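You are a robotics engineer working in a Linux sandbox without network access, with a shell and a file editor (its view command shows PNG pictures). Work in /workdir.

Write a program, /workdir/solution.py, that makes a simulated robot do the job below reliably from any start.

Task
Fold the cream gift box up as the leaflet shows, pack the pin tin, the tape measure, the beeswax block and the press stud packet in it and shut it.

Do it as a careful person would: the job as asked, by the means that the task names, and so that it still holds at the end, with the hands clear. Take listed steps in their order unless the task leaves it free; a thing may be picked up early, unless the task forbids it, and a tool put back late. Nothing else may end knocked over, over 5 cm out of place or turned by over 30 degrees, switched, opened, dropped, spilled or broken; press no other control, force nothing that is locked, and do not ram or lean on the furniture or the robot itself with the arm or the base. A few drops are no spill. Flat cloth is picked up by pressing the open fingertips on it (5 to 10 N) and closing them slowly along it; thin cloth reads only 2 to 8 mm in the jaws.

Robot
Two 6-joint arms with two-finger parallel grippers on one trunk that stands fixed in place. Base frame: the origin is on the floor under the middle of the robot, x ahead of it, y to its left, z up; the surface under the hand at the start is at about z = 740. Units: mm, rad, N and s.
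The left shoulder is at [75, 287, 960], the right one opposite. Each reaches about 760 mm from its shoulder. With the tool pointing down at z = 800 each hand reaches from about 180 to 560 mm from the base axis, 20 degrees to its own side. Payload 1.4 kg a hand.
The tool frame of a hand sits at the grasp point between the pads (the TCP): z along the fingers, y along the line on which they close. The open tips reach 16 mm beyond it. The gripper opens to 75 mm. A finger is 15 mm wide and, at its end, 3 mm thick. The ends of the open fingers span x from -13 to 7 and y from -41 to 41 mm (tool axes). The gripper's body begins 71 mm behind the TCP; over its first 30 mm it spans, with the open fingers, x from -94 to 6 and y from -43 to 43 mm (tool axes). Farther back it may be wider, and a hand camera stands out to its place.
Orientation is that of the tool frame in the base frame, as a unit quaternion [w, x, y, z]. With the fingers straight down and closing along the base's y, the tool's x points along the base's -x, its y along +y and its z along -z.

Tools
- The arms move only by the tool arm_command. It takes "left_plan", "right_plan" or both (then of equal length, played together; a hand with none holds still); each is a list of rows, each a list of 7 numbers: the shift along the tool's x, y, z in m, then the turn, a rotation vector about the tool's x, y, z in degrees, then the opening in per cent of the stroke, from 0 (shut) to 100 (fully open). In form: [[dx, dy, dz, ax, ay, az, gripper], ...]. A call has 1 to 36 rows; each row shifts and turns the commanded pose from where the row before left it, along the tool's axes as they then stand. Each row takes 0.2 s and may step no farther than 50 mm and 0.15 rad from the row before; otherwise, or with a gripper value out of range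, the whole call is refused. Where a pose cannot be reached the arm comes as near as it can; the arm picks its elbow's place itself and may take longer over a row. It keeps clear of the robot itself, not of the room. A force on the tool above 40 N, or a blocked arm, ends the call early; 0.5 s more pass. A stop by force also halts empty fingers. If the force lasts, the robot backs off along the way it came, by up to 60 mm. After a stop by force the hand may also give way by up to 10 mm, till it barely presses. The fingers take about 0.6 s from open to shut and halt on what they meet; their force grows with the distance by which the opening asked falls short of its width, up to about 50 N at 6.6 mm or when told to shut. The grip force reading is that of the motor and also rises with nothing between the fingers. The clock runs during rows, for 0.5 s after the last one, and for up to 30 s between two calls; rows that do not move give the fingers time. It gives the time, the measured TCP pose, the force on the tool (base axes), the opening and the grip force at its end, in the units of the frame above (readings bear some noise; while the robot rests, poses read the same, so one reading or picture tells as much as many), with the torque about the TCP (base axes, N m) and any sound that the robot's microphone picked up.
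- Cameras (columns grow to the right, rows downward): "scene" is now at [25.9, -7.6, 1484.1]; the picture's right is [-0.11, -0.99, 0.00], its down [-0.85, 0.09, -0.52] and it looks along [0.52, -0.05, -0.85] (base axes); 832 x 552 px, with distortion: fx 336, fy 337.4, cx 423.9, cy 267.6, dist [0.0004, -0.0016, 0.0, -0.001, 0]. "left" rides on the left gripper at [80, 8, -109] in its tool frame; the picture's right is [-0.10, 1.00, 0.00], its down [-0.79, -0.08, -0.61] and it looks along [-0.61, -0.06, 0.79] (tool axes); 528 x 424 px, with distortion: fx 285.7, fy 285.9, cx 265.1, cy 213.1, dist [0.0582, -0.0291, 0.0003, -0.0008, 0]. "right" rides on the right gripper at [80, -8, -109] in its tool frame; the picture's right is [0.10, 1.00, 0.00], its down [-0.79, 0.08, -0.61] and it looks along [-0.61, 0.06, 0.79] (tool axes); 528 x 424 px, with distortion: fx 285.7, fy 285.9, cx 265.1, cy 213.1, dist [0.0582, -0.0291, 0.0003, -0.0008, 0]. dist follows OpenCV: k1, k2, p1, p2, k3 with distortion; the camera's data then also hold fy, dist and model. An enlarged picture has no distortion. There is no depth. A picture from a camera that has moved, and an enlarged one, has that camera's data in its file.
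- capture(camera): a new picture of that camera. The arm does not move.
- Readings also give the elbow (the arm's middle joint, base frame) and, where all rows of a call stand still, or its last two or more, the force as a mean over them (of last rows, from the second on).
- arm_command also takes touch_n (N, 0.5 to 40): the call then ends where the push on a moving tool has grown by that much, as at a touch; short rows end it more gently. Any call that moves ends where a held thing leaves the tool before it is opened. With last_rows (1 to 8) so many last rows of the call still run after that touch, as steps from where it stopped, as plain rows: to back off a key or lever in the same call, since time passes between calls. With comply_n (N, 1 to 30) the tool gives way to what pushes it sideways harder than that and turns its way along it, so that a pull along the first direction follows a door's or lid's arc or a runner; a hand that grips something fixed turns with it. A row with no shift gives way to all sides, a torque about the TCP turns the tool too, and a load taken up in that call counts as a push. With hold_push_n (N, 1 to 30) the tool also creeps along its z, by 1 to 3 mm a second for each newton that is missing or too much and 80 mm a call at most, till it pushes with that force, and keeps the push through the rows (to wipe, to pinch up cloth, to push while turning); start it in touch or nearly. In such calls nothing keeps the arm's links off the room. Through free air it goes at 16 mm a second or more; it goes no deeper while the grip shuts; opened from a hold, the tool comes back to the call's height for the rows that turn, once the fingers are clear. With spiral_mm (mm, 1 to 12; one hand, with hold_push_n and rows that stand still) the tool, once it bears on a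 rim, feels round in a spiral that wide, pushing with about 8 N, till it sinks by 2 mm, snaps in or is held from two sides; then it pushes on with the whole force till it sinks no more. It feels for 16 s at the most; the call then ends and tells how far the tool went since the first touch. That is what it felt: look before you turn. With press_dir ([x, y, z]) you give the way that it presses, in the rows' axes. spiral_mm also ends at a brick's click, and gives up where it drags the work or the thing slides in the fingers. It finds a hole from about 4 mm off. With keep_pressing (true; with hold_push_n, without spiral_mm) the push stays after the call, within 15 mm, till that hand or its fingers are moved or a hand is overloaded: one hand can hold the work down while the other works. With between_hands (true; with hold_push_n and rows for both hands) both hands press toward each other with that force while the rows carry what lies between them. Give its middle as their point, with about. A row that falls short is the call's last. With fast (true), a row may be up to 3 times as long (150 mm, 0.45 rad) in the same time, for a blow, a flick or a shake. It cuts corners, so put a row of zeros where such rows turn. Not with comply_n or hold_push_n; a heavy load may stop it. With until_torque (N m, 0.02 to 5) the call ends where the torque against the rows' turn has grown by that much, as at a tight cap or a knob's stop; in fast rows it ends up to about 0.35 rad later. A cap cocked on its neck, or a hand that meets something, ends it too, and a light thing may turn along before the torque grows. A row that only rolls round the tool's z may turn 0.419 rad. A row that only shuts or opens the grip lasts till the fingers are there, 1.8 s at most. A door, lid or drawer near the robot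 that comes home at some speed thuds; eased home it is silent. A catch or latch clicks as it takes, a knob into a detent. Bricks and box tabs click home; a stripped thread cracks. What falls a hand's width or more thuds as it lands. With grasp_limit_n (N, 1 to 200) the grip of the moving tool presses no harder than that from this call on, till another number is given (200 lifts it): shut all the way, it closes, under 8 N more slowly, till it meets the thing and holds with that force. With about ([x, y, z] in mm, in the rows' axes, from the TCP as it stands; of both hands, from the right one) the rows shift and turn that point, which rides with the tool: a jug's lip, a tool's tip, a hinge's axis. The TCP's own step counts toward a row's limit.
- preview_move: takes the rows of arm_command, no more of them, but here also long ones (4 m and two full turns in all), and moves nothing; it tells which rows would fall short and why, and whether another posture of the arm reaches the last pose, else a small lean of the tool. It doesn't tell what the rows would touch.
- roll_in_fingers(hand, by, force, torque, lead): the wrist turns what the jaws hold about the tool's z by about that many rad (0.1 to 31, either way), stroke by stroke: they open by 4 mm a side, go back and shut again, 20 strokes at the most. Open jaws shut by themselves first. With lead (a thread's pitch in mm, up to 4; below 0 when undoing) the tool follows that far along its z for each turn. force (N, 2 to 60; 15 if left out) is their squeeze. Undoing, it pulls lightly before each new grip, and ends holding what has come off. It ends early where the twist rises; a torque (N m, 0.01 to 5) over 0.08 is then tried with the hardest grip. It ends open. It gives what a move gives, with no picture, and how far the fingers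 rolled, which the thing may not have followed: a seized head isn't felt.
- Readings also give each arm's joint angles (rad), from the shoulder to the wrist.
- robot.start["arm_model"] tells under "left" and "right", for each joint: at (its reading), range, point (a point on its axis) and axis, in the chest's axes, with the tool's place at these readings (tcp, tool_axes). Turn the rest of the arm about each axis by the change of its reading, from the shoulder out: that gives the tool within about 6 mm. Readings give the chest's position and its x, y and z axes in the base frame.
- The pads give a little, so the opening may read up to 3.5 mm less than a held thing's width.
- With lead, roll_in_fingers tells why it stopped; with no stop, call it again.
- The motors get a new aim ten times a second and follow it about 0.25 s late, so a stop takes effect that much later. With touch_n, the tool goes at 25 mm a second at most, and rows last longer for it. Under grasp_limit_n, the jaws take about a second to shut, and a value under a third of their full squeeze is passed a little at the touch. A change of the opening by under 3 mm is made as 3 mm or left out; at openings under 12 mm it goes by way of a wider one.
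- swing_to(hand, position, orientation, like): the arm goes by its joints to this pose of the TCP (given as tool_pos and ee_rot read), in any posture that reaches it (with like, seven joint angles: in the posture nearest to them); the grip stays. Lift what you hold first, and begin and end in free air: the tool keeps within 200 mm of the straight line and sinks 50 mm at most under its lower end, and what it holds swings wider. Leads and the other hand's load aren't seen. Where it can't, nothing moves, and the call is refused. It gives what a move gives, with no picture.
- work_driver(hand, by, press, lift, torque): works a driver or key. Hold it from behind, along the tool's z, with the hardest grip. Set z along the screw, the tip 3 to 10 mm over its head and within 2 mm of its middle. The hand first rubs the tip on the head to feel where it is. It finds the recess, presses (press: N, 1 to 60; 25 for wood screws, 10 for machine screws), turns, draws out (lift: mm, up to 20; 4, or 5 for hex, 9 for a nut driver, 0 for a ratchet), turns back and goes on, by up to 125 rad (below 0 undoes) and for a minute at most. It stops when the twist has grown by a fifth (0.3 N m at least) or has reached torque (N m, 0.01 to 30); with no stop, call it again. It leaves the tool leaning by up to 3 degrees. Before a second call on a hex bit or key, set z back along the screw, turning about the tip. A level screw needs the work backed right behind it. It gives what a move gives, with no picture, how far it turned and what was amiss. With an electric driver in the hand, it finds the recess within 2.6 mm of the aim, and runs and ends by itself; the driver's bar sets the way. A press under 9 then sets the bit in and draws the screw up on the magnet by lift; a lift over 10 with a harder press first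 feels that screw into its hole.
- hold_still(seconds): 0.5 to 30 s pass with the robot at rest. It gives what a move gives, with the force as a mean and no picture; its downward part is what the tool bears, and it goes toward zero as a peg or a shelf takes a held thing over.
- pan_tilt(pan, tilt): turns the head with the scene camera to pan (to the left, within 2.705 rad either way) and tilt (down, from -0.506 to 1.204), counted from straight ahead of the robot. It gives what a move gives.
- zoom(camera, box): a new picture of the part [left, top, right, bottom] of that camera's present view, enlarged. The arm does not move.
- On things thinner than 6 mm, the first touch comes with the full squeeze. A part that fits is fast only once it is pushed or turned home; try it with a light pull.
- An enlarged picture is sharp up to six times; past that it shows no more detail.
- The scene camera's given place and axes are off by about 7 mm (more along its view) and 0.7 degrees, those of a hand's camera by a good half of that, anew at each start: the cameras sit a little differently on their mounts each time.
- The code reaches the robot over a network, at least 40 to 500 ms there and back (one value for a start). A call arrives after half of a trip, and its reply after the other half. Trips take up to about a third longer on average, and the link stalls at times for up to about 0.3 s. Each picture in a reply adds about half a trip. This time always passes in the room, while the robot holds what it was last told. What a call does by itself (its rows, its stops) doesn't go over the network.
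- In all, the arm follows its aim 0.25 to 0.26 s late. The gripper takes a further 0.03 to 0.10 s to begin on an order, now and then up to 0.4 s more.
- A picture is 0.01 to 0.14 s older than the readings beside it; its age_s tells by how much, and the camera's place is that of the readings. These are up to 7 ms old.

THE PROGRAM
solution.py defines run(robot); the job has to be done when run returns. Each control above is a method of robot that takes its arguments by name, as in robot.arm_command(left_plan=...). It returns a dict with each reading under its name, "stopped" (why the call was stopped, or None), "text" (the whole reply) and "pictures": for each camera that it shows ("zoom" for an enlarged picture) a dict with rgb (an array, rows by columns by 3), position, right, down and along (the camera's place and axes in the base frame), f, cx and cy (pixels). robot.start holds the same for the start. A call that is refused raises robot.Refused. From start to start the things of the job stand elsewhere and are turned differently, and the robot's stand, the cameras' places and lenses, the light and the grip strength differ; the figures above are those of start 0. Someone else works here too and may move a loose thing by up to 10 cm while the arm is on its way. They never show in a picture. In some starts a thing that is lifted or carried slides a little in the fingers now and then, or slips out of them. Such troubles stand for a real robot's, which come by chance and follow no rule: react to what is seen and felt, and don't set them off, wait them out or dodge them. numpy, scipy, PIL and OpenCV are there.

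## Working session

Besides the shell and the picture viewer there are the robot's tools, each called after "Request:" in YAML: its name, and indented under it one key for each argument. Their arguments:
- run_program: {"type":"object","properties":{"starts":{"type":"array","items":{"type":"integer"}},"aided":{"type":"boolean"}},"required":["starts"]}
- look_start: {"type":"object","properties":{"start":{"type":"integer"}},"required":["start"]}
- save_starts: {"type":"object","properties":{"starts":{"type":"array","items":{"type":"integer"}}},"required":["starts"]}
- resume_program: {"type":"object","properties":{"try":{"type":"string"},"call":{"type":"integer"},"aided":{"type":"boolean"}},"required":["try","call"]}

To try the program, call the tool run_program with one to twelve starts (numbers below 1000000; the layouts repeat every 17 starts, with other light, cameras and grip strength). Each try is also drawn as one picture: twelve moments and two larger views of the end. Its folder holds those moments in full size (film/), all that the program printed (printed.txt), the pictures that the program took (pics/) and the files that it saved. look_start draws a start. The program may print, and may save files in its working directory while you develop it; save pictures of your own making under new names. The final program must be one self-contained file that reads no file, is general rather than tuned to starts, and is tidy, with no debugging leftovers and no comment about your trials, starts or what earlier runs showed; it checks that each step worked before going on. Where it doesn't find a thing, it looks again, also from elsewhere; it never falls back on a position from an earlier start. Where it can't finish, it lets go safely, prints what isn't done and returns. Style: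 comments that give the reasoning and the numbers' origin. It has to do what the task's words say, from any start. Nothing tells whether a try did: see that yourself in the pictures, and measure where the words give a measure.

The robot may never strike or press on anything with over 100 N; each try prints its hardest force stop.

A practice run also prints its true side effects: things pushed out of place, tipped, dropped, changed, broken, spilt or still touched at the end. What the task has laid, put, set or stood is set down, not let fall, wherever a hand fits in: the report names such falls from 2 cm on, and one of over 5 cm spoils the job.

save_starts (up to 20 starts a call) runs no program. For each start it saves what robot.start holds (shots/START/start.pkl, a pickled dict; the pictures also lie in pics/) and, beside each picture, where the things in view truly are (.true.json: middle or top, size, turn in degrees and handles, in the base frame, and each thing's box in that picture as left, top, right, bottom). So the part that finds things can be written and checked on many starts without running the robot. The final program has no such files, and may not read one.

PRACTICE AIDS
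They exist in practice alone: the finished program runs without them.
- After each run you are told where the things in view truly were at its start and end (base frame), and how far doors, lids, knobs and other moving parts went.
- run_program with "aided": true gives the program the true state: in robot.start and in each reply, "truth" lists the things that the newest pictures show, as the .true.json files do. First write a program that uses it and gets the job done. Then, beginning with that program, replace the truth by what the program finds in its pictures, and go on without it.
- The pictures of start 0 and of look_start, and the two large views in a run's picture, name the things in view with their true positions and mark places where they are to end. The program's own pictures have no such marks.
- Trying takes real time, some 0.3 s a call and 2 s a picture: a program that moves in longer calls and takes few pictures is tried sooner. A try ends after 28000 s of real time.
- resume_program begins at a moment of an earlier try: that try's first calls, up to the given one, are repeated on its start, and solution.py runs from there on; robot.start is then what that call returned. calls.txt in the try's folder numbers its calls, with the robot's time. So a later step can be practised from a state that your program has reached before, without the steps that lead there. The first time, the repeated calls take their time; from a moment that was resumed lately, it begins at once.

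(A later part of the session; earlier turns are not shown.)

```bash
cd /workdir/dev; cat p1_base.py p2_model.py dbg.py
```

```text
import re
from collections import namedtuple

import cv2
import numpy as np
from scipy.spatial.transform import Rotation

X, Y, Z = np.eye(3)
SIDES = ("left", "right")
DOWN = np.diag([-1.0, 1.0, -1.0])       # fingers straight down, camera toward the robot
TIP = np.array([0.0, 0.0, 16.0])        # middle of the fingers' ends in the tool frame
TABLE_Z = 740.0


class Trouble(Exception):
    """A step did not work and could not be put right."""


def unit(v):
    return np.asarray(v, float) / np.linalg.norm(v)


def turn(vector):
    """Rotation matrix of a rotation vector in rad."""
    return cv2.Rodrigues(np.asarray(vector, float))[0]


def rot(axis, degrees):
    return turn(unit(axis) * np.radians(degrees))


def rotvec(matrix):
    return Rotation.from_matrix(matrix).as_rotvec()


def from_quat(q):
    return Rotation.from_quat([q[1], q[2], q[3], q[0]]).as_matrix()


def heading(degrees):
    return np.array([np.cos(np.radians(degrees)), np.sin(np.radians(degrees)), 0.0])


def tool(yaw, lean=0.0, toward=None):
    """Fingers down with their slanted side facing `yaw`, then leant so that the tips lead to `toward`."""
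    return rot(np.cross(heading(yaw if toward is None else toward), Z), lean) @ rot(Z, yaw) @ DOWN


# ---------------------------------------------------------------- arms

# A way point: where the fingertips truly go, the opening in mm and the force that they exert there.
Way = namedtuple("Way", "p R grip push", defaults=(None, None, None))

JOINTS = [0, 1, 3, 4, 5, 6]             # the third of the seven listed joints is fixed
# Dry friction keeps each joint this far (rad) behind its command, and the gears have this much play.
DEAD_BAND = np.array([0.006, 0.024, 0.016, 0.015, 0.014, 0.012])
BACKLASH = np.array([0.003, 0.001, 0.0008, 0.001, 0.0025, 0.001])
STIFFNESS = np.array([80.0, 80.0, 80.0, 10.0, 10.0, 10.0])      # N m / rad


class Arm:
    """Kinematics of one arm, and the command that its joints hold."""

    def __init__(self, start, side):
        model = start["arm_model"][side]
        chest = np.array(start["chest position"])
        self.side = side
        self.q0 = np.array(model["at"])[JOINTS]
        self.limits = np.array(model["range"])[JOINTS]
        self.points = np.array(model["point"])[JOINTS] + chest
        self.axes = np.array([unit(a) for a in np.array(model["axis"])[JOINTS]])
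        self.R0 = Rotation.from_matrix(np.array(model["tool_axes"]).T).as_matrix()
        self.tip0 = np.array(model["tcp"]) + chest + self.R0 @ TIP
        self.offset = np.zeros(6)       # true joint angles less the read ones, found from pictures
        self.lead = np.array([-DEAD_BAND, DEAD_BAND])   # command less reading, going down and going up
        self.grip = start[side + "_width"]
        self.read(start)
        self.reset()

    def read(self, reply):
        q = np.array(reply[self.side + "_joint angles"])[JOINTS]
        # The tool's place is given more finely than the angles, so it refines them.
        p, R, J, _ = self.fk(q)
        miss = np.array(reply[self.side + "_tool_pos"]) + R @ TIP - p
        self.q = q + J[:3].T @ np.linalg.solve(J[:3] @ J[:3].T + 1e4 * np.eye(3), miss)
        self.width = reply[self.side + "_width"]
        self.force = np.array(reply[self.side + "_contact_force"])

    def reset(self):
        """Take the measured pose as the commanded one, as the robot does after a stop."""
        self.command = self.q.copy()
        self.relax()

    def relax(self):
        """Aim at where the arm stands, so that it bears on nothing."""
        self.aim = self.q.copy()        # the reading that is wanted, plus what the push adds
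        self.drag = np.zeros(6)         # -1 .. 1: the way in which each joint last went
        self.way = Way(*self.pose(), self.grip, np.zeros(3))

    def fk(self, q):
        """Fingertips' place, tool axes, Jacobian and joint places."""
        R, t, points, axes = np.eye(3), np.zeros(3), [], []
        for point, axis, angle in zip(self.points, self.axes, q - self.q0):
            points.append(R @ point + t)
            axes.append(R @ axis)
            step = turn(axis * angle)
            t = t + R @ (point - step @ point)
            R = R @ step
        p, points, axes = R @ self.tip0 + t, np.array(points), np.array(axes)
        return p, R @ self.R0, np.vstack([np.cross(axes, p - points).T, axes.T]), points

    def ik(self, p, R, q):
        """Joint angles for a pose, from q on, or None."""
        weight = np.array([1, 1, 1, 200, 200, 200.0])
        for _ in range(40):
            p1, R1, J, _ = self.fk(q)
            miss = np.r_[p - p1, cv2.Rodrigues(R @ R1.T)[0].ravel()] * weight
            if np.abs(miss).max() < 0.02:
                return q
            J = J * weight[:, None]
            step = np.linalg.solve(J.T @ J + 25 * np.eye(6), J.T @ miss)
            q = q + step * min(1.0, 0.4 / np.abs(step).max())
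        return None

    def true_q(self, offset=None):
        return self.q + (self.offset if offset is None else offset) - BACKLASH * self.drag

    def pose(self):
        """Where the fingertips truly are."""
        return self.fk(self.true_q())[:2]

    def steps(self, ways, speed, spin):
        """The way points cut into rows of at most `speed` mm and `spin` rad."""
        rows, a = [], self.way
        for way in ways:
            b = Way(*(old if new is None else new for old, new in zip(a, way)))
            d = rotvec(a.R.T @ b.R)
            n = int(np.ceil(max(np.linalg.norm(b.p - a.p) / speed, np.linalg.norm(d) / spin,
                                np.linalg.norm(b.push - a.push) / 5.0, 1.0)))
            rows += [Way(a.p + (b.p - a.p) * k, a.R @ turn(d * k), b.grip, a.push + (b.push - a.push) * k)
                     for k in np.arange(1, n + 1) / n]
            a = b
        return rows

    def commands(self, rows):
        """For each row (command, aim, drag): the command leads the wanted angles by the dead band."""
        out, aim, drag, q = [], self.aim, self.drag, self.aim + self.offset
        for way in rows:
            q = self.ik(way.p, way.R, q)
            if q is None:
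                raise Trouble(f"the {self.side} hand cannot reach {np.round(way.p)}")
            new = q - self.offset + self.fk(q)[2][:3].T @ way.push / 1000 / STIFFNESS
            drag = np.clip(drag + (new - aim) / 0.002, -1, 1)
            aim = new
            lead = np.abs(drag) * np.where(drag > 0, self.lead[1], self.lead[0])
            command = aim + lead + BACKLASH * drag
            if np.any(command < self.limits[:, 0]) or np.any(command > self.limits[:, 1]):
                raise Trouble(f"the {self.side} arm would pass a joint's end at {np.round(way.p)}")
            out.append((command, aim, drag))
        return out

    def row(self, q_from, q_to, grip):
        (p0, R0), (p1, R1) = self.fk(q_from)[:2], self.fk(q_to)[:2]
        shift = R0.T @ (p1 - R1 @ TIP - p0 + R0 @ TIP) / 1000
        opening = np.clip(grip / 0.75, 0, 100)
        return [float(x) for x in (*shift, *np.degrees(rotvec(R0.T @ R1)), opening)]


def row_share(row):
    """A row's size as a share of the largest allowed one (50 mm, 0.15 rad, less a margin)."""
    return max(np.linalg.norm(row[:3]) / 0.048, np.linalg.norm(row[3:6]) / 8.3)


class Rig:
    """Moves both hands along way points."""

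    def __init__(self, robot):
        self.robot = robot
        self.arms = {side: Arm(robot.start, side) for side in SIDES}
        self.reply = robot.start

    def note(self, reply):
        self.reply = reply
        for arm in self.arms.values():
            arm.read(reply)
        return reply

    def move(self, speed=30.0, spin=0.12, rest=1, squeeze=None, **ways):
        """Go along the way points and stand for `rest` rows; tells whether something slid out of the jaws."""
        tracks = {side: self.arms[side].steps(w, speed, spin) for side, w in ways.items()}
        count = max(map(len, tracks.values())) + rest
        tracks = {side: t + t[-1:] * (count - len(t)) for side, t in tracks.items()}
        arms = {side: self.arms[side] for side in tracks}
        plans = {side: arms[side].commands(t) for side, t in tracks.items()}
        done, slid = 0, False
        while done < count:
            rows, owners = {side: [] for side in arms}, []
            for i in range(done, count):
                # Where joints turn round, the command jumps across their dead bands: split such rows.
                parts = int(max(row_share(arm.row(arm.command, plans[s][i][0], 0)) for s, arm in arms.items())) + 1
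                if len(owners) + parts > 36:
                    break
                owners += [i] * parts
                for side, arm in arms.items():
                    qs = np.linspace(arm.command, plans[side][i][0], parts + 1)
                    rows[side] += [arm.row(a, b, tracks[side][i].grip) for a, b in zip(qs, qs[1:])]
                    arm.command, arm.aim, arm.drag = plans[side][i]
                    arm.way, arm.grip = tracks[side][i], tracks[side][i].grip
            limit, squeeze = {"grasp_limit_n": squeeze} if squeeze else {}, None
            reply = self.note(self.robot.arm_command(**{side + "_plan": r for side, r in rows.items()}, **limit))
            stop, done = reply["stopped"] or "", owners[-1] + 1
            if "left the tool" in stop:
                # Card that is only steered between the fingers ends calls this way too: carry on.
                # Any stop sets both arms' commands back, so the other arm has to be told again too.
                for side, arm in self.arms.items():
                    if side not in arms:
                        arms[side], tracks[side] = arm, [arm.way] * count
                        plans[side] = [(arm.command, arm.aim, arm.drag)] * count
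                    arm.command = arm.q.copy()
                row = re.search(r"row (\d+)", stop)
                done, slid = min(owners[min(int(row[1]), len(owners)) - 1 if row else -1] + 1, count - 1), True
                print('   LEFT')
            elif stop or "out of reach" in reply["text"]:
                for arm in self.arms.values() if stop else arms.values():
                    arm.reset()
                raise Trouble(stop or [k for k in reply["text"].split("\n") if "out of reach" in k][0])
        return slid

    def let_go(self, side, opening):
        """Take the load off the arm first, so that it does not spring away when the jaws open."""
        self.arms[side].relax()
        self.move(rest=0, **{side: [Way(None)]})
        self.move(rest=3, squeeze=200, **{side: [Way(None, grip=opening)]})

    def settle(self, *sides, within=1.0, tries=3):
        """In free air: learn the dead bands from what is left over, till the tips are where they should be."""
        for _ in range(tries):
            late = [s for s in sides
                    if np.linalg.norm(self.arms[s].pose()[0] - self.arms[s].way.p) > within]
            if not late:
                return
            for arm in (self.arms[s] for s in late):
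                left_over = arm.aim - (arm.q - BACKLASH * arm.drag)
                if np.any(np.abs(left_over) > 2 * DEAD_BAND + 0.01):
                    # Too much for friction: the robot's command is not where it was thought to be.
                    arm.command = arm.command - left_over
                    continue
                for j in np.flatnonzero(np.abs(left_over) > 0.001):
                    if abs(arm.drag[j]) == 1:
                        k = int(arm.drag[j] > 0)
                        arm.lead[k, j] += 0.8 * left_over[j]
                    if left_over[j] * arm.drag[j] > 0 or abs(left_over[j]) > 0.003:
                        arm.drag[j] = np.sign(left_over[j])
                arm.lead = np.clip(arm.lead, [-2 * DEAD_BAND, 0.3 * DEAD_BAND], [-0.3 * DEAD_BAND, 2 * DEAD_BAND])
            self.move(rest=1, **{s: [Way(None)] for s in late})


# ---------------------------------------------------------------- the box

def mirrored(half):
    return half + [(-u, v) for u, v in half[::-1]]


def blank_panels():
    """name: (parent, a point on the crease, the way the panel extends from it, outline), measured on the flat blank.

    u runs across the box, away from the robot; v runs from the lid to the front wall.
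    """
    panels = {
        "base": ("table", (0, 80.0), (0, -1), mirrored([(96, 79.6), (96, -79.6)])),
        "front": ("base", (0, 79.6), (0, 1), mirrored([(96, 134.6), (96, 79.6)])),
        "rim": ("front", (0, 134.6), (0, 1), mirrored([(93, 139.4), (93, 134.6)])),
        "inner": ("rim", (0, 139.4), (0, 1), mirrored([(35.5, 192.5), (37, 194.3), (68.5, 194.3), (70, 192.5),
                                                       (90.5, 192.5), (93, 139.4)])),
        "back": ("base", (0, -79.6), (0, -1), mirrored([(96, -79.6), (96, -134.6)])),
        "lid": ("back", (0, -134.6), (0, -1), mirrored([(92.4, -134.6), (92.4, -286)])),
        "flap": ("lid", (0, -286), (0, -1), mirrored([(88, -286), (76, -333.5)])),
    }
    ear = [(97.5, 77.3), (97.5, 136.3), (139.5, 136.3), (149.5, 116.5), (149.5, 77.3)]
    wing = [(92.4, -138.5), (102, -140.5), (111, -146), (121, -157), (130, -171), (140, -191), (140, -263),
            (92.4, -281)]
    for name, s in (("far", 1), ("near", -1)):
        panels[name] = ("base", (96 * s, 0), (s, 0), [(u * s, v) for u, v in
                                                     ((96, 77.3), (151, 77.3), (151, -77.3), (96, -77.3))])
        for end, t in (("front", 1), ("back", -1)):
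            panels[f"{name} {end} ear"] = (name, (0, 77.3 * t), (0, t), [(u * s, v * t) for u, v in ear])
        panels[name + " wing"] = ("lid", (92.4 * s, 0), (s, 0), [(u * s, v) for u, v in wing])
    return panels


PANELS = blank_panels()
CREASES = list(PANELS)      # the base's "crease" is its front edge on the table, about which the tray is tipped
CARD = 1.6      # thickness, mm


def edge_samples(step=4.0):
    """Points along all panels' edges on the flat blank: place, direction, outward normal, panel's index."""
    out = []
    for index, (_, _, _, outline) in enumerate(PANELS.values()):
        corners = np.c_[np.array(outline, float), np.zeros(len(outline))]
        sense = np.sign(np.cross(corners, np.roll(corners, -1, 0))[:, 2].sum())
        for a, b in zip(corners, np.roll(corners, -1, 0)):
            length, along = np.linalg.norm(b - a), unit(b - a)
            out += [(a + along * s, along, np.cross(along, Z) * sense, index)
                    for s in np.arange(3.0, length - 2.9, step)]
    return [np.array(column) for column in zip(*out)]


EDGE_POINT, EDGE_ALONG, EDGE_OUT, EDGE_PANEL = edge_samples()


def panel_frames(place, angles):
    """Rotation and shift that carry each panel from the flat blank into the room."""
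    frames = {"table": (turn(Z * place[2]), np.array([place[0], place[1], TABLE_Z + CARD / 2]))}
    for name, angle in zip(CREASES, angles):
        parent, point, way, _ = PANELS[name]
        (R, t), point = frames[parent], np.array([*point, 0.0])
< truncated lines 318-384 >
...is None else x
        p, R, mount = view.p, view.R, x[MOUNT[view.camera]]
        p, R = p + R @ mount[:3], R @ turn(mount[3:])
        if view.camera in SIDES:
            arm = self.rig.arms[view.camera]
            (p0, R0), (p1, R1) = arm.fk(arm.q)[:2], arm.fk(arm.true_q(x[OFFSET[view.camera]]))[:2]
            step = turn(x[JITTER][3:]) @ R1 @ R0.T
            p, R = p1 + x[JITTER][:3] + step @ (p - p0), step @ R
        return p, R

    def edge_points(self, x, chosen, lift):
        frames = panel_frames(x[PLACE], x[FOLDS])
        R, t = (np.array([f[k] for f in frames.values()])[EDGE_PANEL[chosen]] for k in (0, 1))
        return np.einsum("nij,nj->ni", R, EDGE_POINT[chosen] + lift) + t

    def update(self, residual, parts, x, noise, robust=True):
        """Gauss-Newton on the prior and robustly weighted residuals; gives the new state and its covariance."""
        index = np.concatenate([np.arange(len(x))[part] for part in parts])
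        information = np.linalg.inv(self.P)
        for _ in range(2):
            e = residual(x)
            J = np.zeros((len(e), len(x)))
            for i in index:
                nudged = x.copy()
                nudged[i] += 1e-4
                J[:, i] = (residual(nudged) - e) / 1e-4
            step = np.zeros(len(x))
            for _ in range(4):
                w = 1 / (1 + robust * ((e + J @ step) / noise) ** 2) ** 2 / noise ** 2
                H = J.T @ (w[:, None] * J) + information
                step = -np.linalg.solve(H, J.T @ (w * e) + information @ (x - self.x))
            x = x + step
        return x, np.linalg.inv(H)

    def accept(self, x, P):
        self.x, self.P = x, (P + P.T) / 2
        for side, arm in self.rig.arms.items():
            # The arm stays where it is, so its way point moves with the new offsets.
            q = arm.ik(arm.way.p, arm.way.R, arm.aim + arm.offset)
            p, R = arm.fk(q - arm.offset + x[OFFSET[side]])[:2]
            arm.offset, arm.way = x[OFFSET[side]].copy(), arm.way._replace(p=p, R=R)

    def see_fingertips(self, view):
        """The open fingers' ends in a hand's picture tell where its camera sits."""
        arm = self.rig.arms[view.camera]
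        p, R = arm.fk(arm.q)[:2]
        points = (p + (APEX - TIP) @ R.T - view.p) @ view.R

        def predict(x):
            mount = x[MOUNT[view.camera]]
            return view.pixels((points - mount[:3]) @ turn(mount[3:]))

        found = [finger_apex(view.rgb.max(2).astype(np.float32), px) for px in predict(self.x)]
        if any(px is None for px in found):
            return False
        self.accept(*self.update(lambda x: (predict(x) - found).ravel(), [MOUNT[view.camera]], self.x, 1.0, False))
        return True

    def see_outline(self, view, reach=24):
        """Fit the card's outline against the blue table; gives the number of edge points that agree."""
        self.forget(JITTER, [0.8] * 3 + [0.003] * 3, 0.0)
        rgb = cv2.GaussianBlur(view.rgb.astype(np.float32), (0, 0), 0.7)
        light = rgb.sum(2) + 20
        warm, red = (rgb[..., 0] - rgb[..., 2]) / light, rgb[..., 0].copy()
        parts = [MOUNT[view.camera], PLACE, FOLDS]
        if view.camera in SIDES:
            parts += [OFFSET[view.camera], JITTER]
        x = self.x
        for span in [s for s in (48, 24, 12, 6, 4) if s <= reach]:
            chosen, lift, px, normal = self.silhouette(view, x)
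            t = np.arange(-span - 3, span + 3.1, 0.5)
            line = px[:, None] + normal[:, None] * t[:, None]
            w, l, r = (sample(image, line) for image in (warm, light, red))
            # Card inside, table outside; a much darker outside is a finger.
            step = (r[:, 5:-7] - r[:, 7:-5]) * ((w[:, :-12] > 0.02) & (w[:, 12:] < -0.04)
                                                & (l[:, 12:] > 0.3 * l[:, :-12]))
            k, i = step[:, 1:-1].argmax(1) + 1, np.arange(len(px))
            bend = np.minimum(-1e-3, step[i, k - 1] - 2 * step[i, k] + step[i, k + 1])
            target = px + normal * (t[6:-6][k] + 0.25 * (step[i, k - 1] - step[i, k + 1]) / bend)[:, None]
            good = step[i, k] > 8
            if good.sum() < 20:
                return 0
            chosen, lift, target, normal = chosen[good], lift[good], target[good], normal[good]

            def residual(x):
                p, R = self.camera_pose(view, x)
                return ((view.pixels((self.edge_points(x, chosen, lift) - p) @ R) - target) * normal).sum(1)

            x, P = self.update(residual, parts, x, span / 4)
        self.accept(x, P)
        self.fitted = target, residual(x)
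        return int((np.abs(residual(x)) < 1.5).sum())

    def silhouette(self, view, x):
        """The edge samples on the box's outline in a picture: indices, lift to the card's face, pixels, normals."""
        p, R = self.camera_pose(view, x)
        frames = panel_frames(x[PLACE], x[FOLDS])
        every = np.arange(len(EDGE_POINT))
        point = self.edge_points(x, every, 0.0)
        along, out, up = (self.edge_points(x, every, d) - point for d in (EDGE_ALONG, EDGE_OUT, Z))
        across = np.cross(point - p, along)
        across *= (np.sign((across * out).sum(1)) / np.linalg.norm(across, axis=1))[:, None]
        clear = ~hidden(frames, p, point + 2.5 * across, beyond=True)
        lift = np.sign((across * up).sum(1))[:, None] * Z * CARD / 2
        local = (self.edge_points(x, every, lift) - p) @ R
        px = view.pixels(local)
        tangent = view.pixels(local + along @ R) - px
        normal = np.c_[tangent[:, 1], -tangent[:, 0]] / (np.linalg.norm(tangent, axis=1)[:, None] + 1e-9)
        normal *= np.sign(((view.pixels(local + across @ R) - px) * normal).sum(1))[:, None]
        keep = clear & (local[:, 2] > 30) & view.inside(px)
        return every[keep], lift[keep], px[keep], normal[keep]


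def hidden(frames, eye, points, beyond=False):
    """Which sight lines meet a panel before their point (with `beyond`: anywhere)."""
    met = np.zeros(len(points), bool)
    for name, (R, t) in frames.items():
        a, d = (eye - t) @ R, (points - eye) @ R
        share = -a[2] / np.where(np.abs(d[:, 2]) < 1e-6, 1e-6, d[:, 2])
        u, v = (a[:2] + share[:, None] * d[:, :2]).T
        inside, outline = np.zeros(len(points), bool), PANELS[name][3]
        for (u0, v0), (u1, v1) in zip(outline, outline[1:] + outline[:1]):
            if v0 != v1:
                inside ^= ((v0 > v) != (v1 > v)) & (u < u0 + (v - v0) * (u1 - u0) / (v1 - v0))
        met |= inside & (share > 0) & (beyond | (share < 1 - 1.5 / np.linalg.norm(d, axis=1)))
    return met


def finger_apex(bright, guess):
    """The topmost point of the dark finger near a pixel, or None where the background is dark too."""
    x0, y0 = int(guess[0]) - 30, int(guess[1]) - 30
    patch = bright[y0:y0 + 75, x0:x0 + 61]
    dark = (patch < np.percentile(patch[55:], 10) * 1.5 + 12).astype(np.uint8)
    labels = cv2.connectedComponents(dark)[1]
    if not dark[-3:].any():
        return None
    ys, xs = np.nonzero(labels == np.bincount(labels[-3:][dark[-3:] > 0]).argmax())
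    top = ys.min()
    ends = xs[ys < top + 4]
    if not 4 <= top <= 60 or np.ptp(ends) > 12 or not 2 <= ends.mean() <= 58:
        return None
    middle = round(ends.mean())
    column = patch[top - 4:top + 6, middle - 1:middle + 2].mean(1)
    high, low = column[0], column[-2:].mean()
    if high < 1.6 * low:
        return None
    return np.array([x0 + ends.mean(), y0 + top - 4.5 + np.clip((column - low) / (high - low), 0, 1).sum()])


import pickle
LOG=[]; STATES={}
np.set_printoptions(precision=1, suppress=True, linewidth=220)
TN={'back wall':'back','front wall':'front','right side':'near','left side':'far','wall top':'rim','inner wall':'inner','right back ear':'near back ear','right front ear':'near front ear','left back ear':'far back ear','left front ear':'far front ear','right lid wing':'near wing','left lid wing':'far wing','lid':'lid','lid flap':'flap'}
def truth_place(r):
    t=[t for t in r.get('truth',[]) if t['name']=='cream gift box']
    return np.array([*t[0]['centre'][:2],np.radians((t[0]['yaw'])%360-180)]) if t else None
def truth_angles(r): return {TN[t['name'][15:]]:t['now'] for t in r.get('truth',[]) if 'now' in t}
def state(r):
    t=[t for t in r.get('truth',[]) if t['name']=='cream gift box']
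    return str([(*x['centre'],x['yaw']%360-180,x['tilt']) for x in t])+str({k:round(v,1) if abs(v)<10 else int(v) for k,v in truth_angles(r).items() if abs(v)>0.15})
class Lab:
    def __init__(s,robot,blob=None):
        if blob:
            import base64
            x,P,A,*sc=pickle.loads(base64.b64decode(blob)); s.robot=robot; s.rig=Rig.__new__(Rig); s.rig.robot=robot; s.rig.reply=robot.start; s.A=s.rig.arms={}
            for h,d in A.items(): s.A[h]=Arm.__new__(Arm); s.A[h].__dict__.update(d); s.A[h].way=Way(*d['way'])
            s.est=Estimate(s.rig)
            if len(x)<len(s.est.x): x=np.insert(x,33,0); P=np.insert(np.insert(P,33,0,0),33,0,1); P[33,33]=1e-8
            s.est.x,s.est.P=x,P; s.scene=s.view('scene'); return
        s.robot=robot; s.rig=Rig(robot); s.est=Estimate(s.rig); s.scene=View(robot.start['pictures']['scene'],'scene'); s.A=s.rig.arms
        p=truth_place(robot.start)
        if p is not None: s.est.forget(PLACE,[3,3,.02],p)
    @property
    def R(s): return turn(Z*s.est.x[PLACE][2])
    @property
    def c(s): return np.r_[s.est.x[PLACE][:2],TABLE_Z]
    def at(s,p,R=None,g=None,push=None,pt=None):
        R=None if R is None else s.R@R
        p=s.c+s.R@np.array(p,float)
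        if pt is not None: p=p-R@(np.array(pt,float)-TIP)
        return Way(p,R,g,None if push is None else s.R@np.array(push,float))
    def say(s,tag,*hs):
        o=f"{tag} "
        for h in hs:
            a=s.A[h]; p,R=a.pose(); o+=f"{h[0]}:{s.R.T@(p-s.c)} e{s.R.T@(p-a.way.p)} F{np.round(s.R.T@a.force).astype(int)} w{a.width:.0f} "
        print(o,state(s.rig.reply))
    def go(s,tag,settle=False,**kw):
        s.rig.move(**kw); hs=[h for h in SIDES if h in kw]
        if settle: s.rig.settle(*hs)
        if tag: s.say(tag,*hs)
        s.mark()
        for h in SIDES:
            a=s.A[h]; r=s.rig.reply; LOG.append((h,a.command.copy(),a.q.copy(),a.drag.copy(),np.array(r[h+'_contact_force']),np.array(r[h+'_moment']),a.fk(a.q)[1:3]))
    def view(s,cam):
        return View(s.robot.capture(camera=cam)['pictures'][cam],cam)
    def zoom(s,p=(0,0,30),half=170):
        v=s.scene; l=(s.c+s.R@np.array(p,float)-v.p)@v.R; c=v.pixels(l); h=v.f[0]*half/l[2]
        r=s.robot.zoom(camera='scene',box=[int(max(0,c[0]-1.5*h)),int(max(0,c[1]-h)),int(min(831,c[0]+1.5*h)),int(min(551,c[1]+h))])
        s.last=r; return View(r['pictures']['zoom'],'scene')
    def calibrate(s):
        e=s.est; park={'left':Way(np.array([330,380,960.]),DOWN,75),'right':Way(np.array([300,-480,960.]),tool(-30),75)}
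        s.rig.move(left=[park['left']],right=[park['right']],speed=40)
        print('scene',e.see_outline(s.zoom((0,-70,0),220),48))
        for h,sg in (('right',-1),('left',1)):
            for k,(dx,dy,z,dyaw,dl) in enumerate(((0,0,130,0,0),(30,40,110,-55,10),(-20,40,110,55,10),(0,60,90,0,25))):
                P=s.c+[dx,dy*sg+30*sg-30,z]; d=P[:2]-[60,sg*300]; az=np.degrees(np.arctan2(d[1],d[0])); r=np.linalg.norm(d)
                s.rig.move(**{h:[Way(P,tool(az+dyaw,np.clip((r-380)/6,0,30)+dl,az))]},speed=40,rest=2); s.rig.settle(h,within=3)
                v=s.view(h); f=e.see_fingertips(v); n=e.see_outline(v,48)
                print(h,f,n,'%.2f'%np.median(np.abs(e.fitted[1])),e.x[OFFSET[h]]*1000,e.x[MOUNT[h]][:3],e.x[PLACE]*[1,1,57.3])
            s.rig.move(**{h:[park[h]]},speed=40)
    def save(s,name='state.pkl'):
        print('STATE',s.rig.reply.get('t'))
        pickle.dump((s.est.x,s.est.P,{h:{k:(tuple(v) if k=='way' else v) for k,v in a.__dict__.items()} for h,a in s.A.items()}),open(name,'wb'))
    def mark(s):
        STATES[round(s.rig.reply.get('t') or 0,1)]=pickle.dumps((s.est.x,s.est.P,{h:{k:(tuple(v) if k=='way' else v) for k,v in a.__dict__.items()} for h,a in s.A.items()}))
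    def tipzoom(s,h,pt=(0,0,16),half=44):
        v=View(s.robot.start['pictures'][h],h) if h in s.robot.start.get('pictures',{}) else None
        sg=1 if h=='left' else -1
        d=np.array(pt,float)-[80,8*sg,-109]; Rc=np.array([[-.1*sg,1,0],[-.79,-.08*sg,-.61],[-.61,-.06*sg,.79]]); l=Rc@d
        c=np.array([265,213])+286*l[:2]/l[2]
        r=s.robot.zoom(camera=h,box=[int(c[0]-half),int(c[1]-half*.8),int(c[0]+half),int(c[1]+half*.8)]); s.rig.reply=r; return View(r['pictures']['zoom'],h)
def run(robot):
    try: work(robot)
    finally: pickle.dump(STATES,open('states.pkl','wb'))
def radial(side,p,least=0,more=0):
    d=p[:2]-[60,300 if side=='left' else -300]; az=np.degrees(np.arctan2(d[1],d[0]))
    return tool(az,max(least,np.clip((np.linalg.norm(d)-440)/4.2,0,46))+more)
PARK={'left':Way(np.array([330,380,960.]),DOWN,75,np.zeros(3)),'right':Way(np.array([300,-480,960.]),tool(-30),75,np.zeros(3))}
def slide(L,goal,F=7):
    a=L.est.x[PLACE].copy(); b=np.array([goal[0],goal[1],np.radians(goal[2])]); spots={'left':(0,105),'right':(0,-200)}
    def way(h,pl,z,f=0):
        p=np.r_[pl[:2],740+z]+turn(Z*pl[2])@np.r_[spots[h],0]; return Way(p,radial(h,p,15),0,np.array([0,0,-f]))
    L.go('',True,**{h:[way(h,a,70),way(h,a,10)] for h in SIDES})
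    L.go('press',**{h:[way(h,a,2,F)] for h in SIDES},speed=3)
    p0={h:L.A[h].pose()[0] for h in SIDES}; Rb=turn(Z*a[2]); spots={h:(Rb.T@(p0[h]-np.r_[a[:2],0]))[:2] for h in SIDES}
    L.go('',**{h:[way(h,a+(b-a)*k,2,F) for k in (.25,.5,.75,1)] for h in SIDES},speed=8)
    for _ in range(3):
        e={h:(way(h,b,2).p-L.A[h].pose()[0])*[1,1,0] for h in SIDES}; print('  lag',e['left'][:2],e['right'][:2],state(L.rig.reply))
        if max(np.linalg.norm(x) for x in e.values())<4: break
        L.go('',**{h:[Way(L.A[h].way.p+e[h])] for h in SIDES},speed=5)
    p1={h:L.A[h].pose()[0] for h in SIDES}
    L.go('',**{h:[Way(p1[h]+3*Z,push=np.zeros(3)),Way(p1[h]+70*Z)] for h in SIDES},speed=15)
    L.go('',**{h:[PARK[h]] for h in SIDES})
    L.est.forget(PLACE,[10,10,.05],b); print(L.est.see_outline(L.zoom((0,-70,0),220),24),L.est.x[PLACE]*[1,1,57.3])
def compliance(arm):
    J=arm.fk(arm.q)[2][:3]; return J@(J/STIFFNESS).T/1000
def hold(L,h,p,F=20,R=None):
    R=(tool(-75,40) if h=='left' else tool(25,40)) if R is None else R
    L.go('',**{h:[L.at([*p,110],R,0,[0,0,0])]}); L.go('',True,**{h:[L.at([*p,12],R)]},speed=15)
    L.go('',**{h:[L.at([*p,3],R)]},speed=3)
    L.go('hold',**{h:[L.at([*p,3],R,push=[0,0,-F])]},speed=3)
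def point(L,h,pt):
    p,R=L.A[h].pose(); return L.R.T@(p+R@(np.array(pt)-TIP)-L.c)

_note=Rig.note
def note(s,r):
    for k in r.get('text','').split('\n'):
        if k.strip() and not k.startswith(('t:','left_','right_','chest','head','truth','picture','left joints','right joints','stopped in')): print('   TEXT',r.get('t'),k[:160])
    return _note(s,r)
Rig.note=note
```

```bash
cd /workdir/dev; sed -n 52,135p p2_model.py
```

```text
EDGE_POINT, EDGE_ALONG, EDGE_OUT, EDGE_PANEL = edge_samples()


def panel_frames(place, angles):
    """Rotation and shift that carry each panel from the flat blank into the room."""
    frames = {"table": (turn(Z * place[2]), np.array([place[0], place[1], TABLE_Z + CARD / 2]))}
    for name, angle in zip(CREASES, angles):
        parent, point, way, _ = PANELS[name]
        (R, t), point = frames[parent], np.array([*point, 0.0])
        step = turn(np.array([way[1], -way[0], 0.0]) * angle)
        frames[name] = (R @ step, t + R @ (point - step @ point))
    del frames["table"]
    return frames


# ---------------------------------------------------------------- pictures

class View:
    """A picture with its lens, and the place and axes (columns: right, down, along) given for its camera."""

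    def __init__(self, picture, camera):
        self.camera, self.rgb = camera, picture["rgb"]
        self.f = np.array([picture["f"], picture.get("fy", picture["f"])])
        self.centre = np.array([picture["cx"], picture["cy"]])
        self.dist = np.array(picture.get("dist", np.zeros(5)))
        self.p = np.array(picture["position"], float)
        self.R = Rotation.from_matrix(np.c_[picture["right"], picture["down"], picture["along"]]).as_matrix()

    def pixels(self, points):
        """Pixels of points given in the camera's axes."""
        x, y = np.moveaxis(points[..., :2] / np.maximum(points[..., 2:], 1.0), -1, 0)
        k1, k2, p1, p2, _ = self.dist
        r2 = np.minimum(x * x + y * y, 2.0)     # the lens model holds only inside the picture
        g = 1 + k1 * r2 + k2 * r2 * r2
        return self.centre + self.f * np.stack([x * g + 2 * p1 * x * y + p2 * (r2 + 2 * x * x),
                                                y * g + 2 * p2 * x * y + p1 * (r2 + 2 * y * y)], -1)

    def inside(self, px, margin=3):
        size = np.array(self.rgb.shape[1::-1])
        return np.all((px > margin) & (px < size - 1 - margin), -1)


def sample(image, px):
    px = px.astype(np.float32)
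    return cv2.remap(image, px[..., 0], px[..., 1], cv2.INTER_LINEAR, borderMode=cv2.BORDER_REPLICATE)


# The estimate's parts: joint offsets and camera mounts (shift, turn), the box's x, y and turn, its creases,
# and what a single picture's camera pose is off by beyond that.
OFFSET = {"left": slice(0, 6), "right": slice(6, 12)}
MOUNT = {"left": slice(12, 18), "right": slice(18, 24), "scene": slice(24, 30)}
PLACE, FOLDS, JITTER = slice(30, 33), slice(33, 33 + len(CREASES)), slice(33 + len(CREASES), 39 + len(CREASES))
APEX = np.array([[6.3, -39.0, 15.0], [6.3, 39.0, 15.0]])    # the open fingers' ends as the hand camera sees them


class Estimate:
    """An iterated Kalman filter over the robot's errors and the box's state, fed with edges in pictures."""

    def __init__(self, rig):
        self.rig = rig
        self.x, spread = np.zeros(JITTER.stop), np.full(JITTER.stop, 1e-4)
        for side in SIDES:
            spread[OFFSET[side]] = [0.02, 0.03, 0.03, 0.05, 0.04, 0.05]
            spread[MOUNT[side]] = [4, 4, 4, 0.006, 0.006, 0.006]
        spread[MOUNT["scene"]] = [6, 6, 9, 0.011, 0.011, 0.011]
        self.P = np.diag(spread ** 2)

    def forget(self, part, spread, value=None):
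        self.P[part, :] = self.P[:, part] = 0
        index = np.arange(len(self.x))[part]
        self.P[index, index] = np.square(spread)
        if value is not None:
            self.x[part] = value

    def camera_pose(self, view, x=None):
        x = self.x if x is None else x
        p, R, mount = view.p, view.R, x[MOUNT[view.camera]]
        p, R = p + R @ mount[:3], R @ turn(mount[3:])
        if view.camera in SIDES:
            arm = self.rig.arms[view.camera]
            (p0, R0), (p1, R1) = arm.fk(arm.q)[:2], arm.fk(arm.true_q(x[OFFSET[view.camera]]))[:2]
            step = turn(x[JITTER][3:]) @ R1 @ R0.T
            p, R = p1 + x[JITTER][:3] + step @ (p - p0), step @ R
```

```bash
cd /workdir/dev; cat x5.py x6.py e25.py e26.py e27.py r.sh
```

```text
def T(L): return "%.1f"%(L.rig.reply.get("t") or 0)
def angs(L,*ks): return ' '.join('%.0f'%TA(L,k) for k in ks)
def easy(arm,w):
    for t in (0,10,-10,20,-20,30,-30):
        v=w._replace(R=w.R@rot(Y,t))
        if can(arm,v): return v
    return w
def shift_tray(L,goal):
    h='left'; R=tool(0,0,-90)
    L.go('',left=[L.at([0,77.2,100],R,36,[0,0,0])]); L.go('',True,left=[L.at([0,77.2,18],R)],speed=15)
    L.go('',left=[Way(None,grip=0)],rest=5,squeeze=25)
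    L.est.x[PLACE]=[goal[0],goal[1],np.radians(goal[2])]
    L.go('shift',True,left=[L.at([0,77.2,19],R)],speed=8,rest=2)
def raise_lid(L,wait=5):
    h='right'; arm=L.A[h]; g=74; R0=tool(0,0,-90)
    a=lambda d,z:L.at([0,-333.5+d,z],tool(0,50,90),g,[0,0,0],pt=(0,-g/2,16))
    L.go('',right=[a(-20,90)]); L.go('',True,right=[a(-12,6)],speed=15)
    tilt=lambda t:L.at(np.array([0,80,0])+rot(X,-t)@[0,-2.8,19],rot(X,-t)@R0)
    L.go('tilt',left=[tilt(8)],speed=4,spin=.04,rest=2); look(L,'right','tilted'); print(state(L.rig.reply))
    L.go('',right=[a(32,8)],speed=8)
    L.go('',left=[tilt(0)],speed=4,spin=.04); L.go('hold',left=[L.at([0,77.2,18],R0,push=[0,0,-12])],speed=4); look(L,'right','under'); print(T(L),state(L.rig.reply))
    def P(a,l,f):
        R,t=frame(L,'flap',{'back':a,'lid':l,'flap':l/6}); w=L.at([0,0,0],tool(0,50,90)@rot(Y,-min(a,20)),g,pt=(0,-g/2,16))
        return w._replace(p=w.p-L.c+R@[0,-305,-1]+t,push=f*R[:,2])
    for A in ((6,12,20,30,40),(50,60,70,80),(90,)):
        L.go('',right=[P(a,min(a*.7,11 if a<90 else 15),.8) for a in A],speed=12); L.zoom((0,-100,60),220); L.rig.reply=L.last; print(T(L),'raise',angs(L,'back','lid','flap'),L.R.T@(arm.pose()[0]-arm.way.p))
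    L.rig.note(L.robot.hold_still(seconds=wait))
    L.go('',right=[P(a,l,0) for a,l in ((80,9),(70,7),(60,5),(50,3),(42,0))],speed=15)
    p,R=arm.pose(); L.go('raised',right=[Way(p-70*R[:,2])],speed=15)
def dwell(L,t):
    while t>0: L.rig.note(L.robot.hold_still(seconds=min(t,30))); t-=30
def tray_way(L,up=0,push=0):
    R,t=frame(L,'base'); return Way(R@[0,77.2,17.2]+t+up*Z,R@tool(0,0,-90),None,-push*Z)
def pl(g): return np.array([g[0],g[1],np.radians(g[2])])
def turn_tray(L,goal):
    L.go('',left=[Way(None,push=np.zeros(3))],speed=4); setang(L,{'base':0})
    a=L.est.x[PLACE].copy(); b=pl(goal); ws=[]
    for k in (.25,.5,.75,1): L.est.x[PLACE]=a+(b-a)*k; ws.append(tray_way(L,.5))
    L.go('',True,left=ws,speed=8,spin=.06,rest=2); see(L,'turned'); relook(L); sync(L,'back','lid')
def see(L,tag):
    t=T(L); look(L,'scene',tag,(0,-100,60),220); print(t,tag,state(L.rig.reply))
def grip_bend(L,panel,pt,phi,top,back,goal=None,wait=10):
    h='right'; arm=L.A[h]; a0=getang(L,panel); b0=getang(L,'back'); p0=L.est.x[PLACE].copy(); p1=p0 if goal is None else pl(goal)
    w=lambda a,g=None,b=b0:on(L,panel,{panel:a,'back':b},pt,phi,1,g)
    w0=w(a0,44); L.go('',**{h:[easy(arm,w0._replace(p=w0.p-50*w0.R[:,2]))]},speed=20); L.go('',True,**{h:[w0]},speed=12)
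    L.go('',**{h:[Way(None,grip=0)]},rest=4); print(T(L),'gripped',arm.width,angs(L,'back','lid',panel))
    lw=L.A['left'].way; R0,t0=frame(L,'base'); ws={'left':[],'right':[]}; ramp=lambda a:b0+(back-b0)*np.clip((a-90)/(top-90),0,1)
    for a in np.linspace(a0,top,34)[1:]:
        L.est.x[PLACE]=p0+(p1-p0)*np.clip((a-30)/100,0,1); R,t=frame(L,'base'); S=R@R0.T
        ws['left'].append(Way(S@(lw.p-t0)+t,S@lw.R)); ws['right'].append(w(a,None,ramp(a)))
    if goal is None: del ws['left']
    L.go('',**ws,speed=20,spin=.13); dwell(L,wait); see(L,'top'); print(L.R.T@(arm.pose()[0]-arm.way.p))
    rest=.55*(top-7.5)+5
    L.go('',**{h:[w(a,None,ramp(a)) for a in np.linspace(top,rest,8)[1:]]},speed=10,spin=.1); L.go('',**{h:[Way(None,grip=24)]},rest=2)
    p,R=arm.pose(); L.go('',**{h:[easy(arm,Way(p-50*R[:,2],R))]},speed=15); setang(L,{panel:rest}); see(L,'rest'); sync(L,'back','lid',panel)
def pinch_wing(L,h,wing,tilt,peak,wait=5):
    s=1 if 'far' in wing else -1; arm=L.A[h]; r=38; o=''
    cs=lambda a:np.array([np.cos(np.radians(a)),np.sin(np.radians(a))])
    def P(d,g,f=0,up=0):
        w=on(L,'lid',{},(s*(92.4+d[0]),-252-up),90-tilt,1,g,d[1]); Rl=frame(L,'lid')[0]
        return w._replace(p=w.p-w.R@[7 if s>0 else -8,g/2,0],push=-s*f*Rl[:,0])
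    def go(*w,**k):
        nonlocal o
        L.go('',k.pop('settle',False),**{h:list(w)},**k); o+=angs(L,'back','lid',wing)+' e%.0f,%.0f,%.0f | '%tuple(L.R.T@(arm.pose()[0]-arm.way.p))
    L.go('',**{h:[easy(arm,P((40,32),62,0,90))]},speed=20); go(easy(arm,P((42,34),62)),speed=12,settle=True)
    a0=getang(L,wing); arc=lambda a,f=1:P(r*cs(a)+[0,1],62 if a<105 else r*cs(a)[1]+1.5,f*3.7*np.clip((a-a0)/45,0,1)*(1 if a<120 else .5))
    for A in ((60,75,90,104),(110,),(122,135)): go(*[arc(a) for a in A],speed=6,rest=2)
    g=3.2+r*np.tan(np.radians(180-peak))
    go(*[P((-r,gg-1),gg) for gg in np.linspace(arm.way.grip,g,4)[1:]],speed=5,rest=3); o+='w%.1f '%arm.width
    L.rig.note(L.robot.hold_still(seconds=wait))
    go(*[arc(a,0) for a in (135,122,110)],speed=8)
    L.go('',**{h:[arc(95,0),arc(70,0),P((35,32),62),easy(arm,P((35,32),62,0,90))]},speed=10); setang(L,{wing:.55*(peak-7.5)+4})
    print(T(L),o,'rest',angs(L,'back','lid',wing))
def sync(L,*ks): setang(L,{k:TA(L,k) for k in ks if TA(L,k)!=-9})
def cs(a): return np.array([np.cos(np.radians(a)),np.sin(np.radians(a))])
def close_lid(L):
    A=L.A; W=('back','lid','flap','near wing','far wing','near back ear','far back ear')
    def go(tag,**k):
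        L.go('',k.pop('settle',False),**k); t=T(L)
        if tag: L.zoom((0,-30,60),200); L.rig.reply=L.last; print(t,tag,angs(L,*W),*[h[0]+str(L.R.T@(A[h].pose()[0]-A[h].way.p)) for h in SIDES if h in k],truth_place(L.rig.reply)*[1,1,57.3])
    def lid(al,s,f=0,down=0):
        b=min(90,al-np.interp(al,[20,60,104],[4,8,14])); d=cs(180-al); n=cs(90-al); p=np.array([-79.6,.8])+55*cs(180-b)+s*d-2*n
        return L.at([0,*p],tool(0,50,90),0,[0,*(f*n-down*d)])
    def Lw(v,z,f=(0,0)): return L.at([0,v,z],tool(0,45,-90),0,[0,*f])
    L.rig.let_go('left',24); go('',left=[L.at([0,77.2,85],tool(0,0,-90))],speed=15)
    go('',left=[Lw(105,80),Lw(92,48)],settle=True,speed=15); go('stop',left=[Lw(82,48)],speed=3)
    a0=getang(L,'back')+getang(L,'lid'); e=lid(a0,175); e=e._replace(p=e.p-25*Z)
    go('',right=[e._replace(p=e.p+80*Z),e],speed=20,settle=True); w=lid(a0,135); go('',right=[w._replace(p=w.p-20*Z)],speed=8)
    go('up',right=[lid(a,np.interp(a,[30,80],[135,110]),np.interp(a,[30,100],[.5,1.4])) for a in np.linspace(a0,95,10)],speed=12)
    for al in (110,122,134,146,154): go('lid %d'%al,right=[lid(a,110,1.7,1.2) for a in (al-6,al)],speed=8)
    def flap(ph,g,f):
        K=np.array([-79.6,55.8])+151.4*cs(ph); n=cs(ph-g+90); p=K+28*cs(ph-g)+2*n; return Lw(*p,-f*n)
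    go('',left=[Lw(100,60),Lw(92,96)],speed=10,settle=True)
    go('flap',left=[flap(26,g,max(0,g-83)*.09) for g in (80,90,100,115)],speed=5,rest=2)
    for ph in (20,14): go('in %d'%ph,left=[flap(ph,ph+90,(ph+7)*.09)],right=[lid(180-ph,110,1.7,1.)],speed=5,rest=2)
    go('off',left=[Lw(85,80),Lw(110,110)],speed=10)
    for ph,f in ((7,2.5),(0,3),(-1,6),(-1,10)): go('down %d %d'%(ph,f),right=[lid(180-ph,110,f)],speed=5,rest=2)
    w=lid(180,110); go('free',right=[w,w._replace(p=w.p+90*Z)],speed=8); dwell(L,20); see(L,'end')
def work(robot):
    L=Lab(robot,BLOB); at=L.at; setang(L,{'back':37,'lid':7,'flap':1.4})
    turn_tray(L,(365,-50,16))
    grip_bend(L,'near wing',(-128,-254),68,158,24,(365,-50,-6))
    turn_tray(L,(365,-10,-32))
    grip_bend(L,'far wing',(127,-255),86,158,58)
    turn_tray(L,(365,-50,12))
    grip_bend(L,'flap',(-30,-312),57,150,9)
    L.go('',right=[PARK['right']]); see(L,'done')
def work(robot):
    L=Lab(robot,BLOB); setang(L,{'back':11.5,'lid':5}); L.zoom(); L.rig.reply=L.last; relook(L)
    close_lid(L); L.go('',left=[PARK['left']],right=[PARK['right']]); see(L,'parked')
def work(robot):
    L=Lab(robot,BLOB); a=L.A['left']
    r=robot.preview_move(left_plan=[[0,0,0,0,0,0,0],[0,0,0,0,0,0,32]]); print(r['text'][:600])
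    r=robot.arm_command(left_plan=[[0,0,0,0,0,0,0]]); print(r['text'][:200]); a.read(r); print((a.q-a.command)*1000)
    r=robot.arm_command(left_plan=[[0,0,0,0,0,0,32]]*4,grasp_limit_n=200); print(r['text'][:500]); a.read(r); print((a.q-a.command)*1000); a.grip=24; a.way=a.way._replace(grip=24)
    for z in (60,90,70):
        L.go('',left=[L.at([0,77.2,z],tool(0,0,-90))],speed=15,rest=2); print((a.q-a.command)*1000,a.drag,(a.q-a.aim)*1000)
#!/bin/bash
# r.sh exp run time : builds from the state at that robot time, prints the call number
cd /workdir; python3 - $2 $3 <<'EOP'
import sys,pickle,glob
d=glob.glob(f'runs/{sys.argv[1]}_*')[0]; S=pickle.load(open(d+'/states.pkl','rb')); t=min(S,key=lambda k:abs(k-float(sys.argv[2])))
open('/tmp/st.pkl','wb').write(S[t]); c=[l for l in open(d+'/calls.txt') if l.split()[0].isdigit()]
print(d,t,min(c,key=lambda l:abs(float(l.split()[1])-t)).strip())
EOP
dev/b.sh $1 /tmp/st.pkl; python3 dev/dry.py ${4:-1}
```

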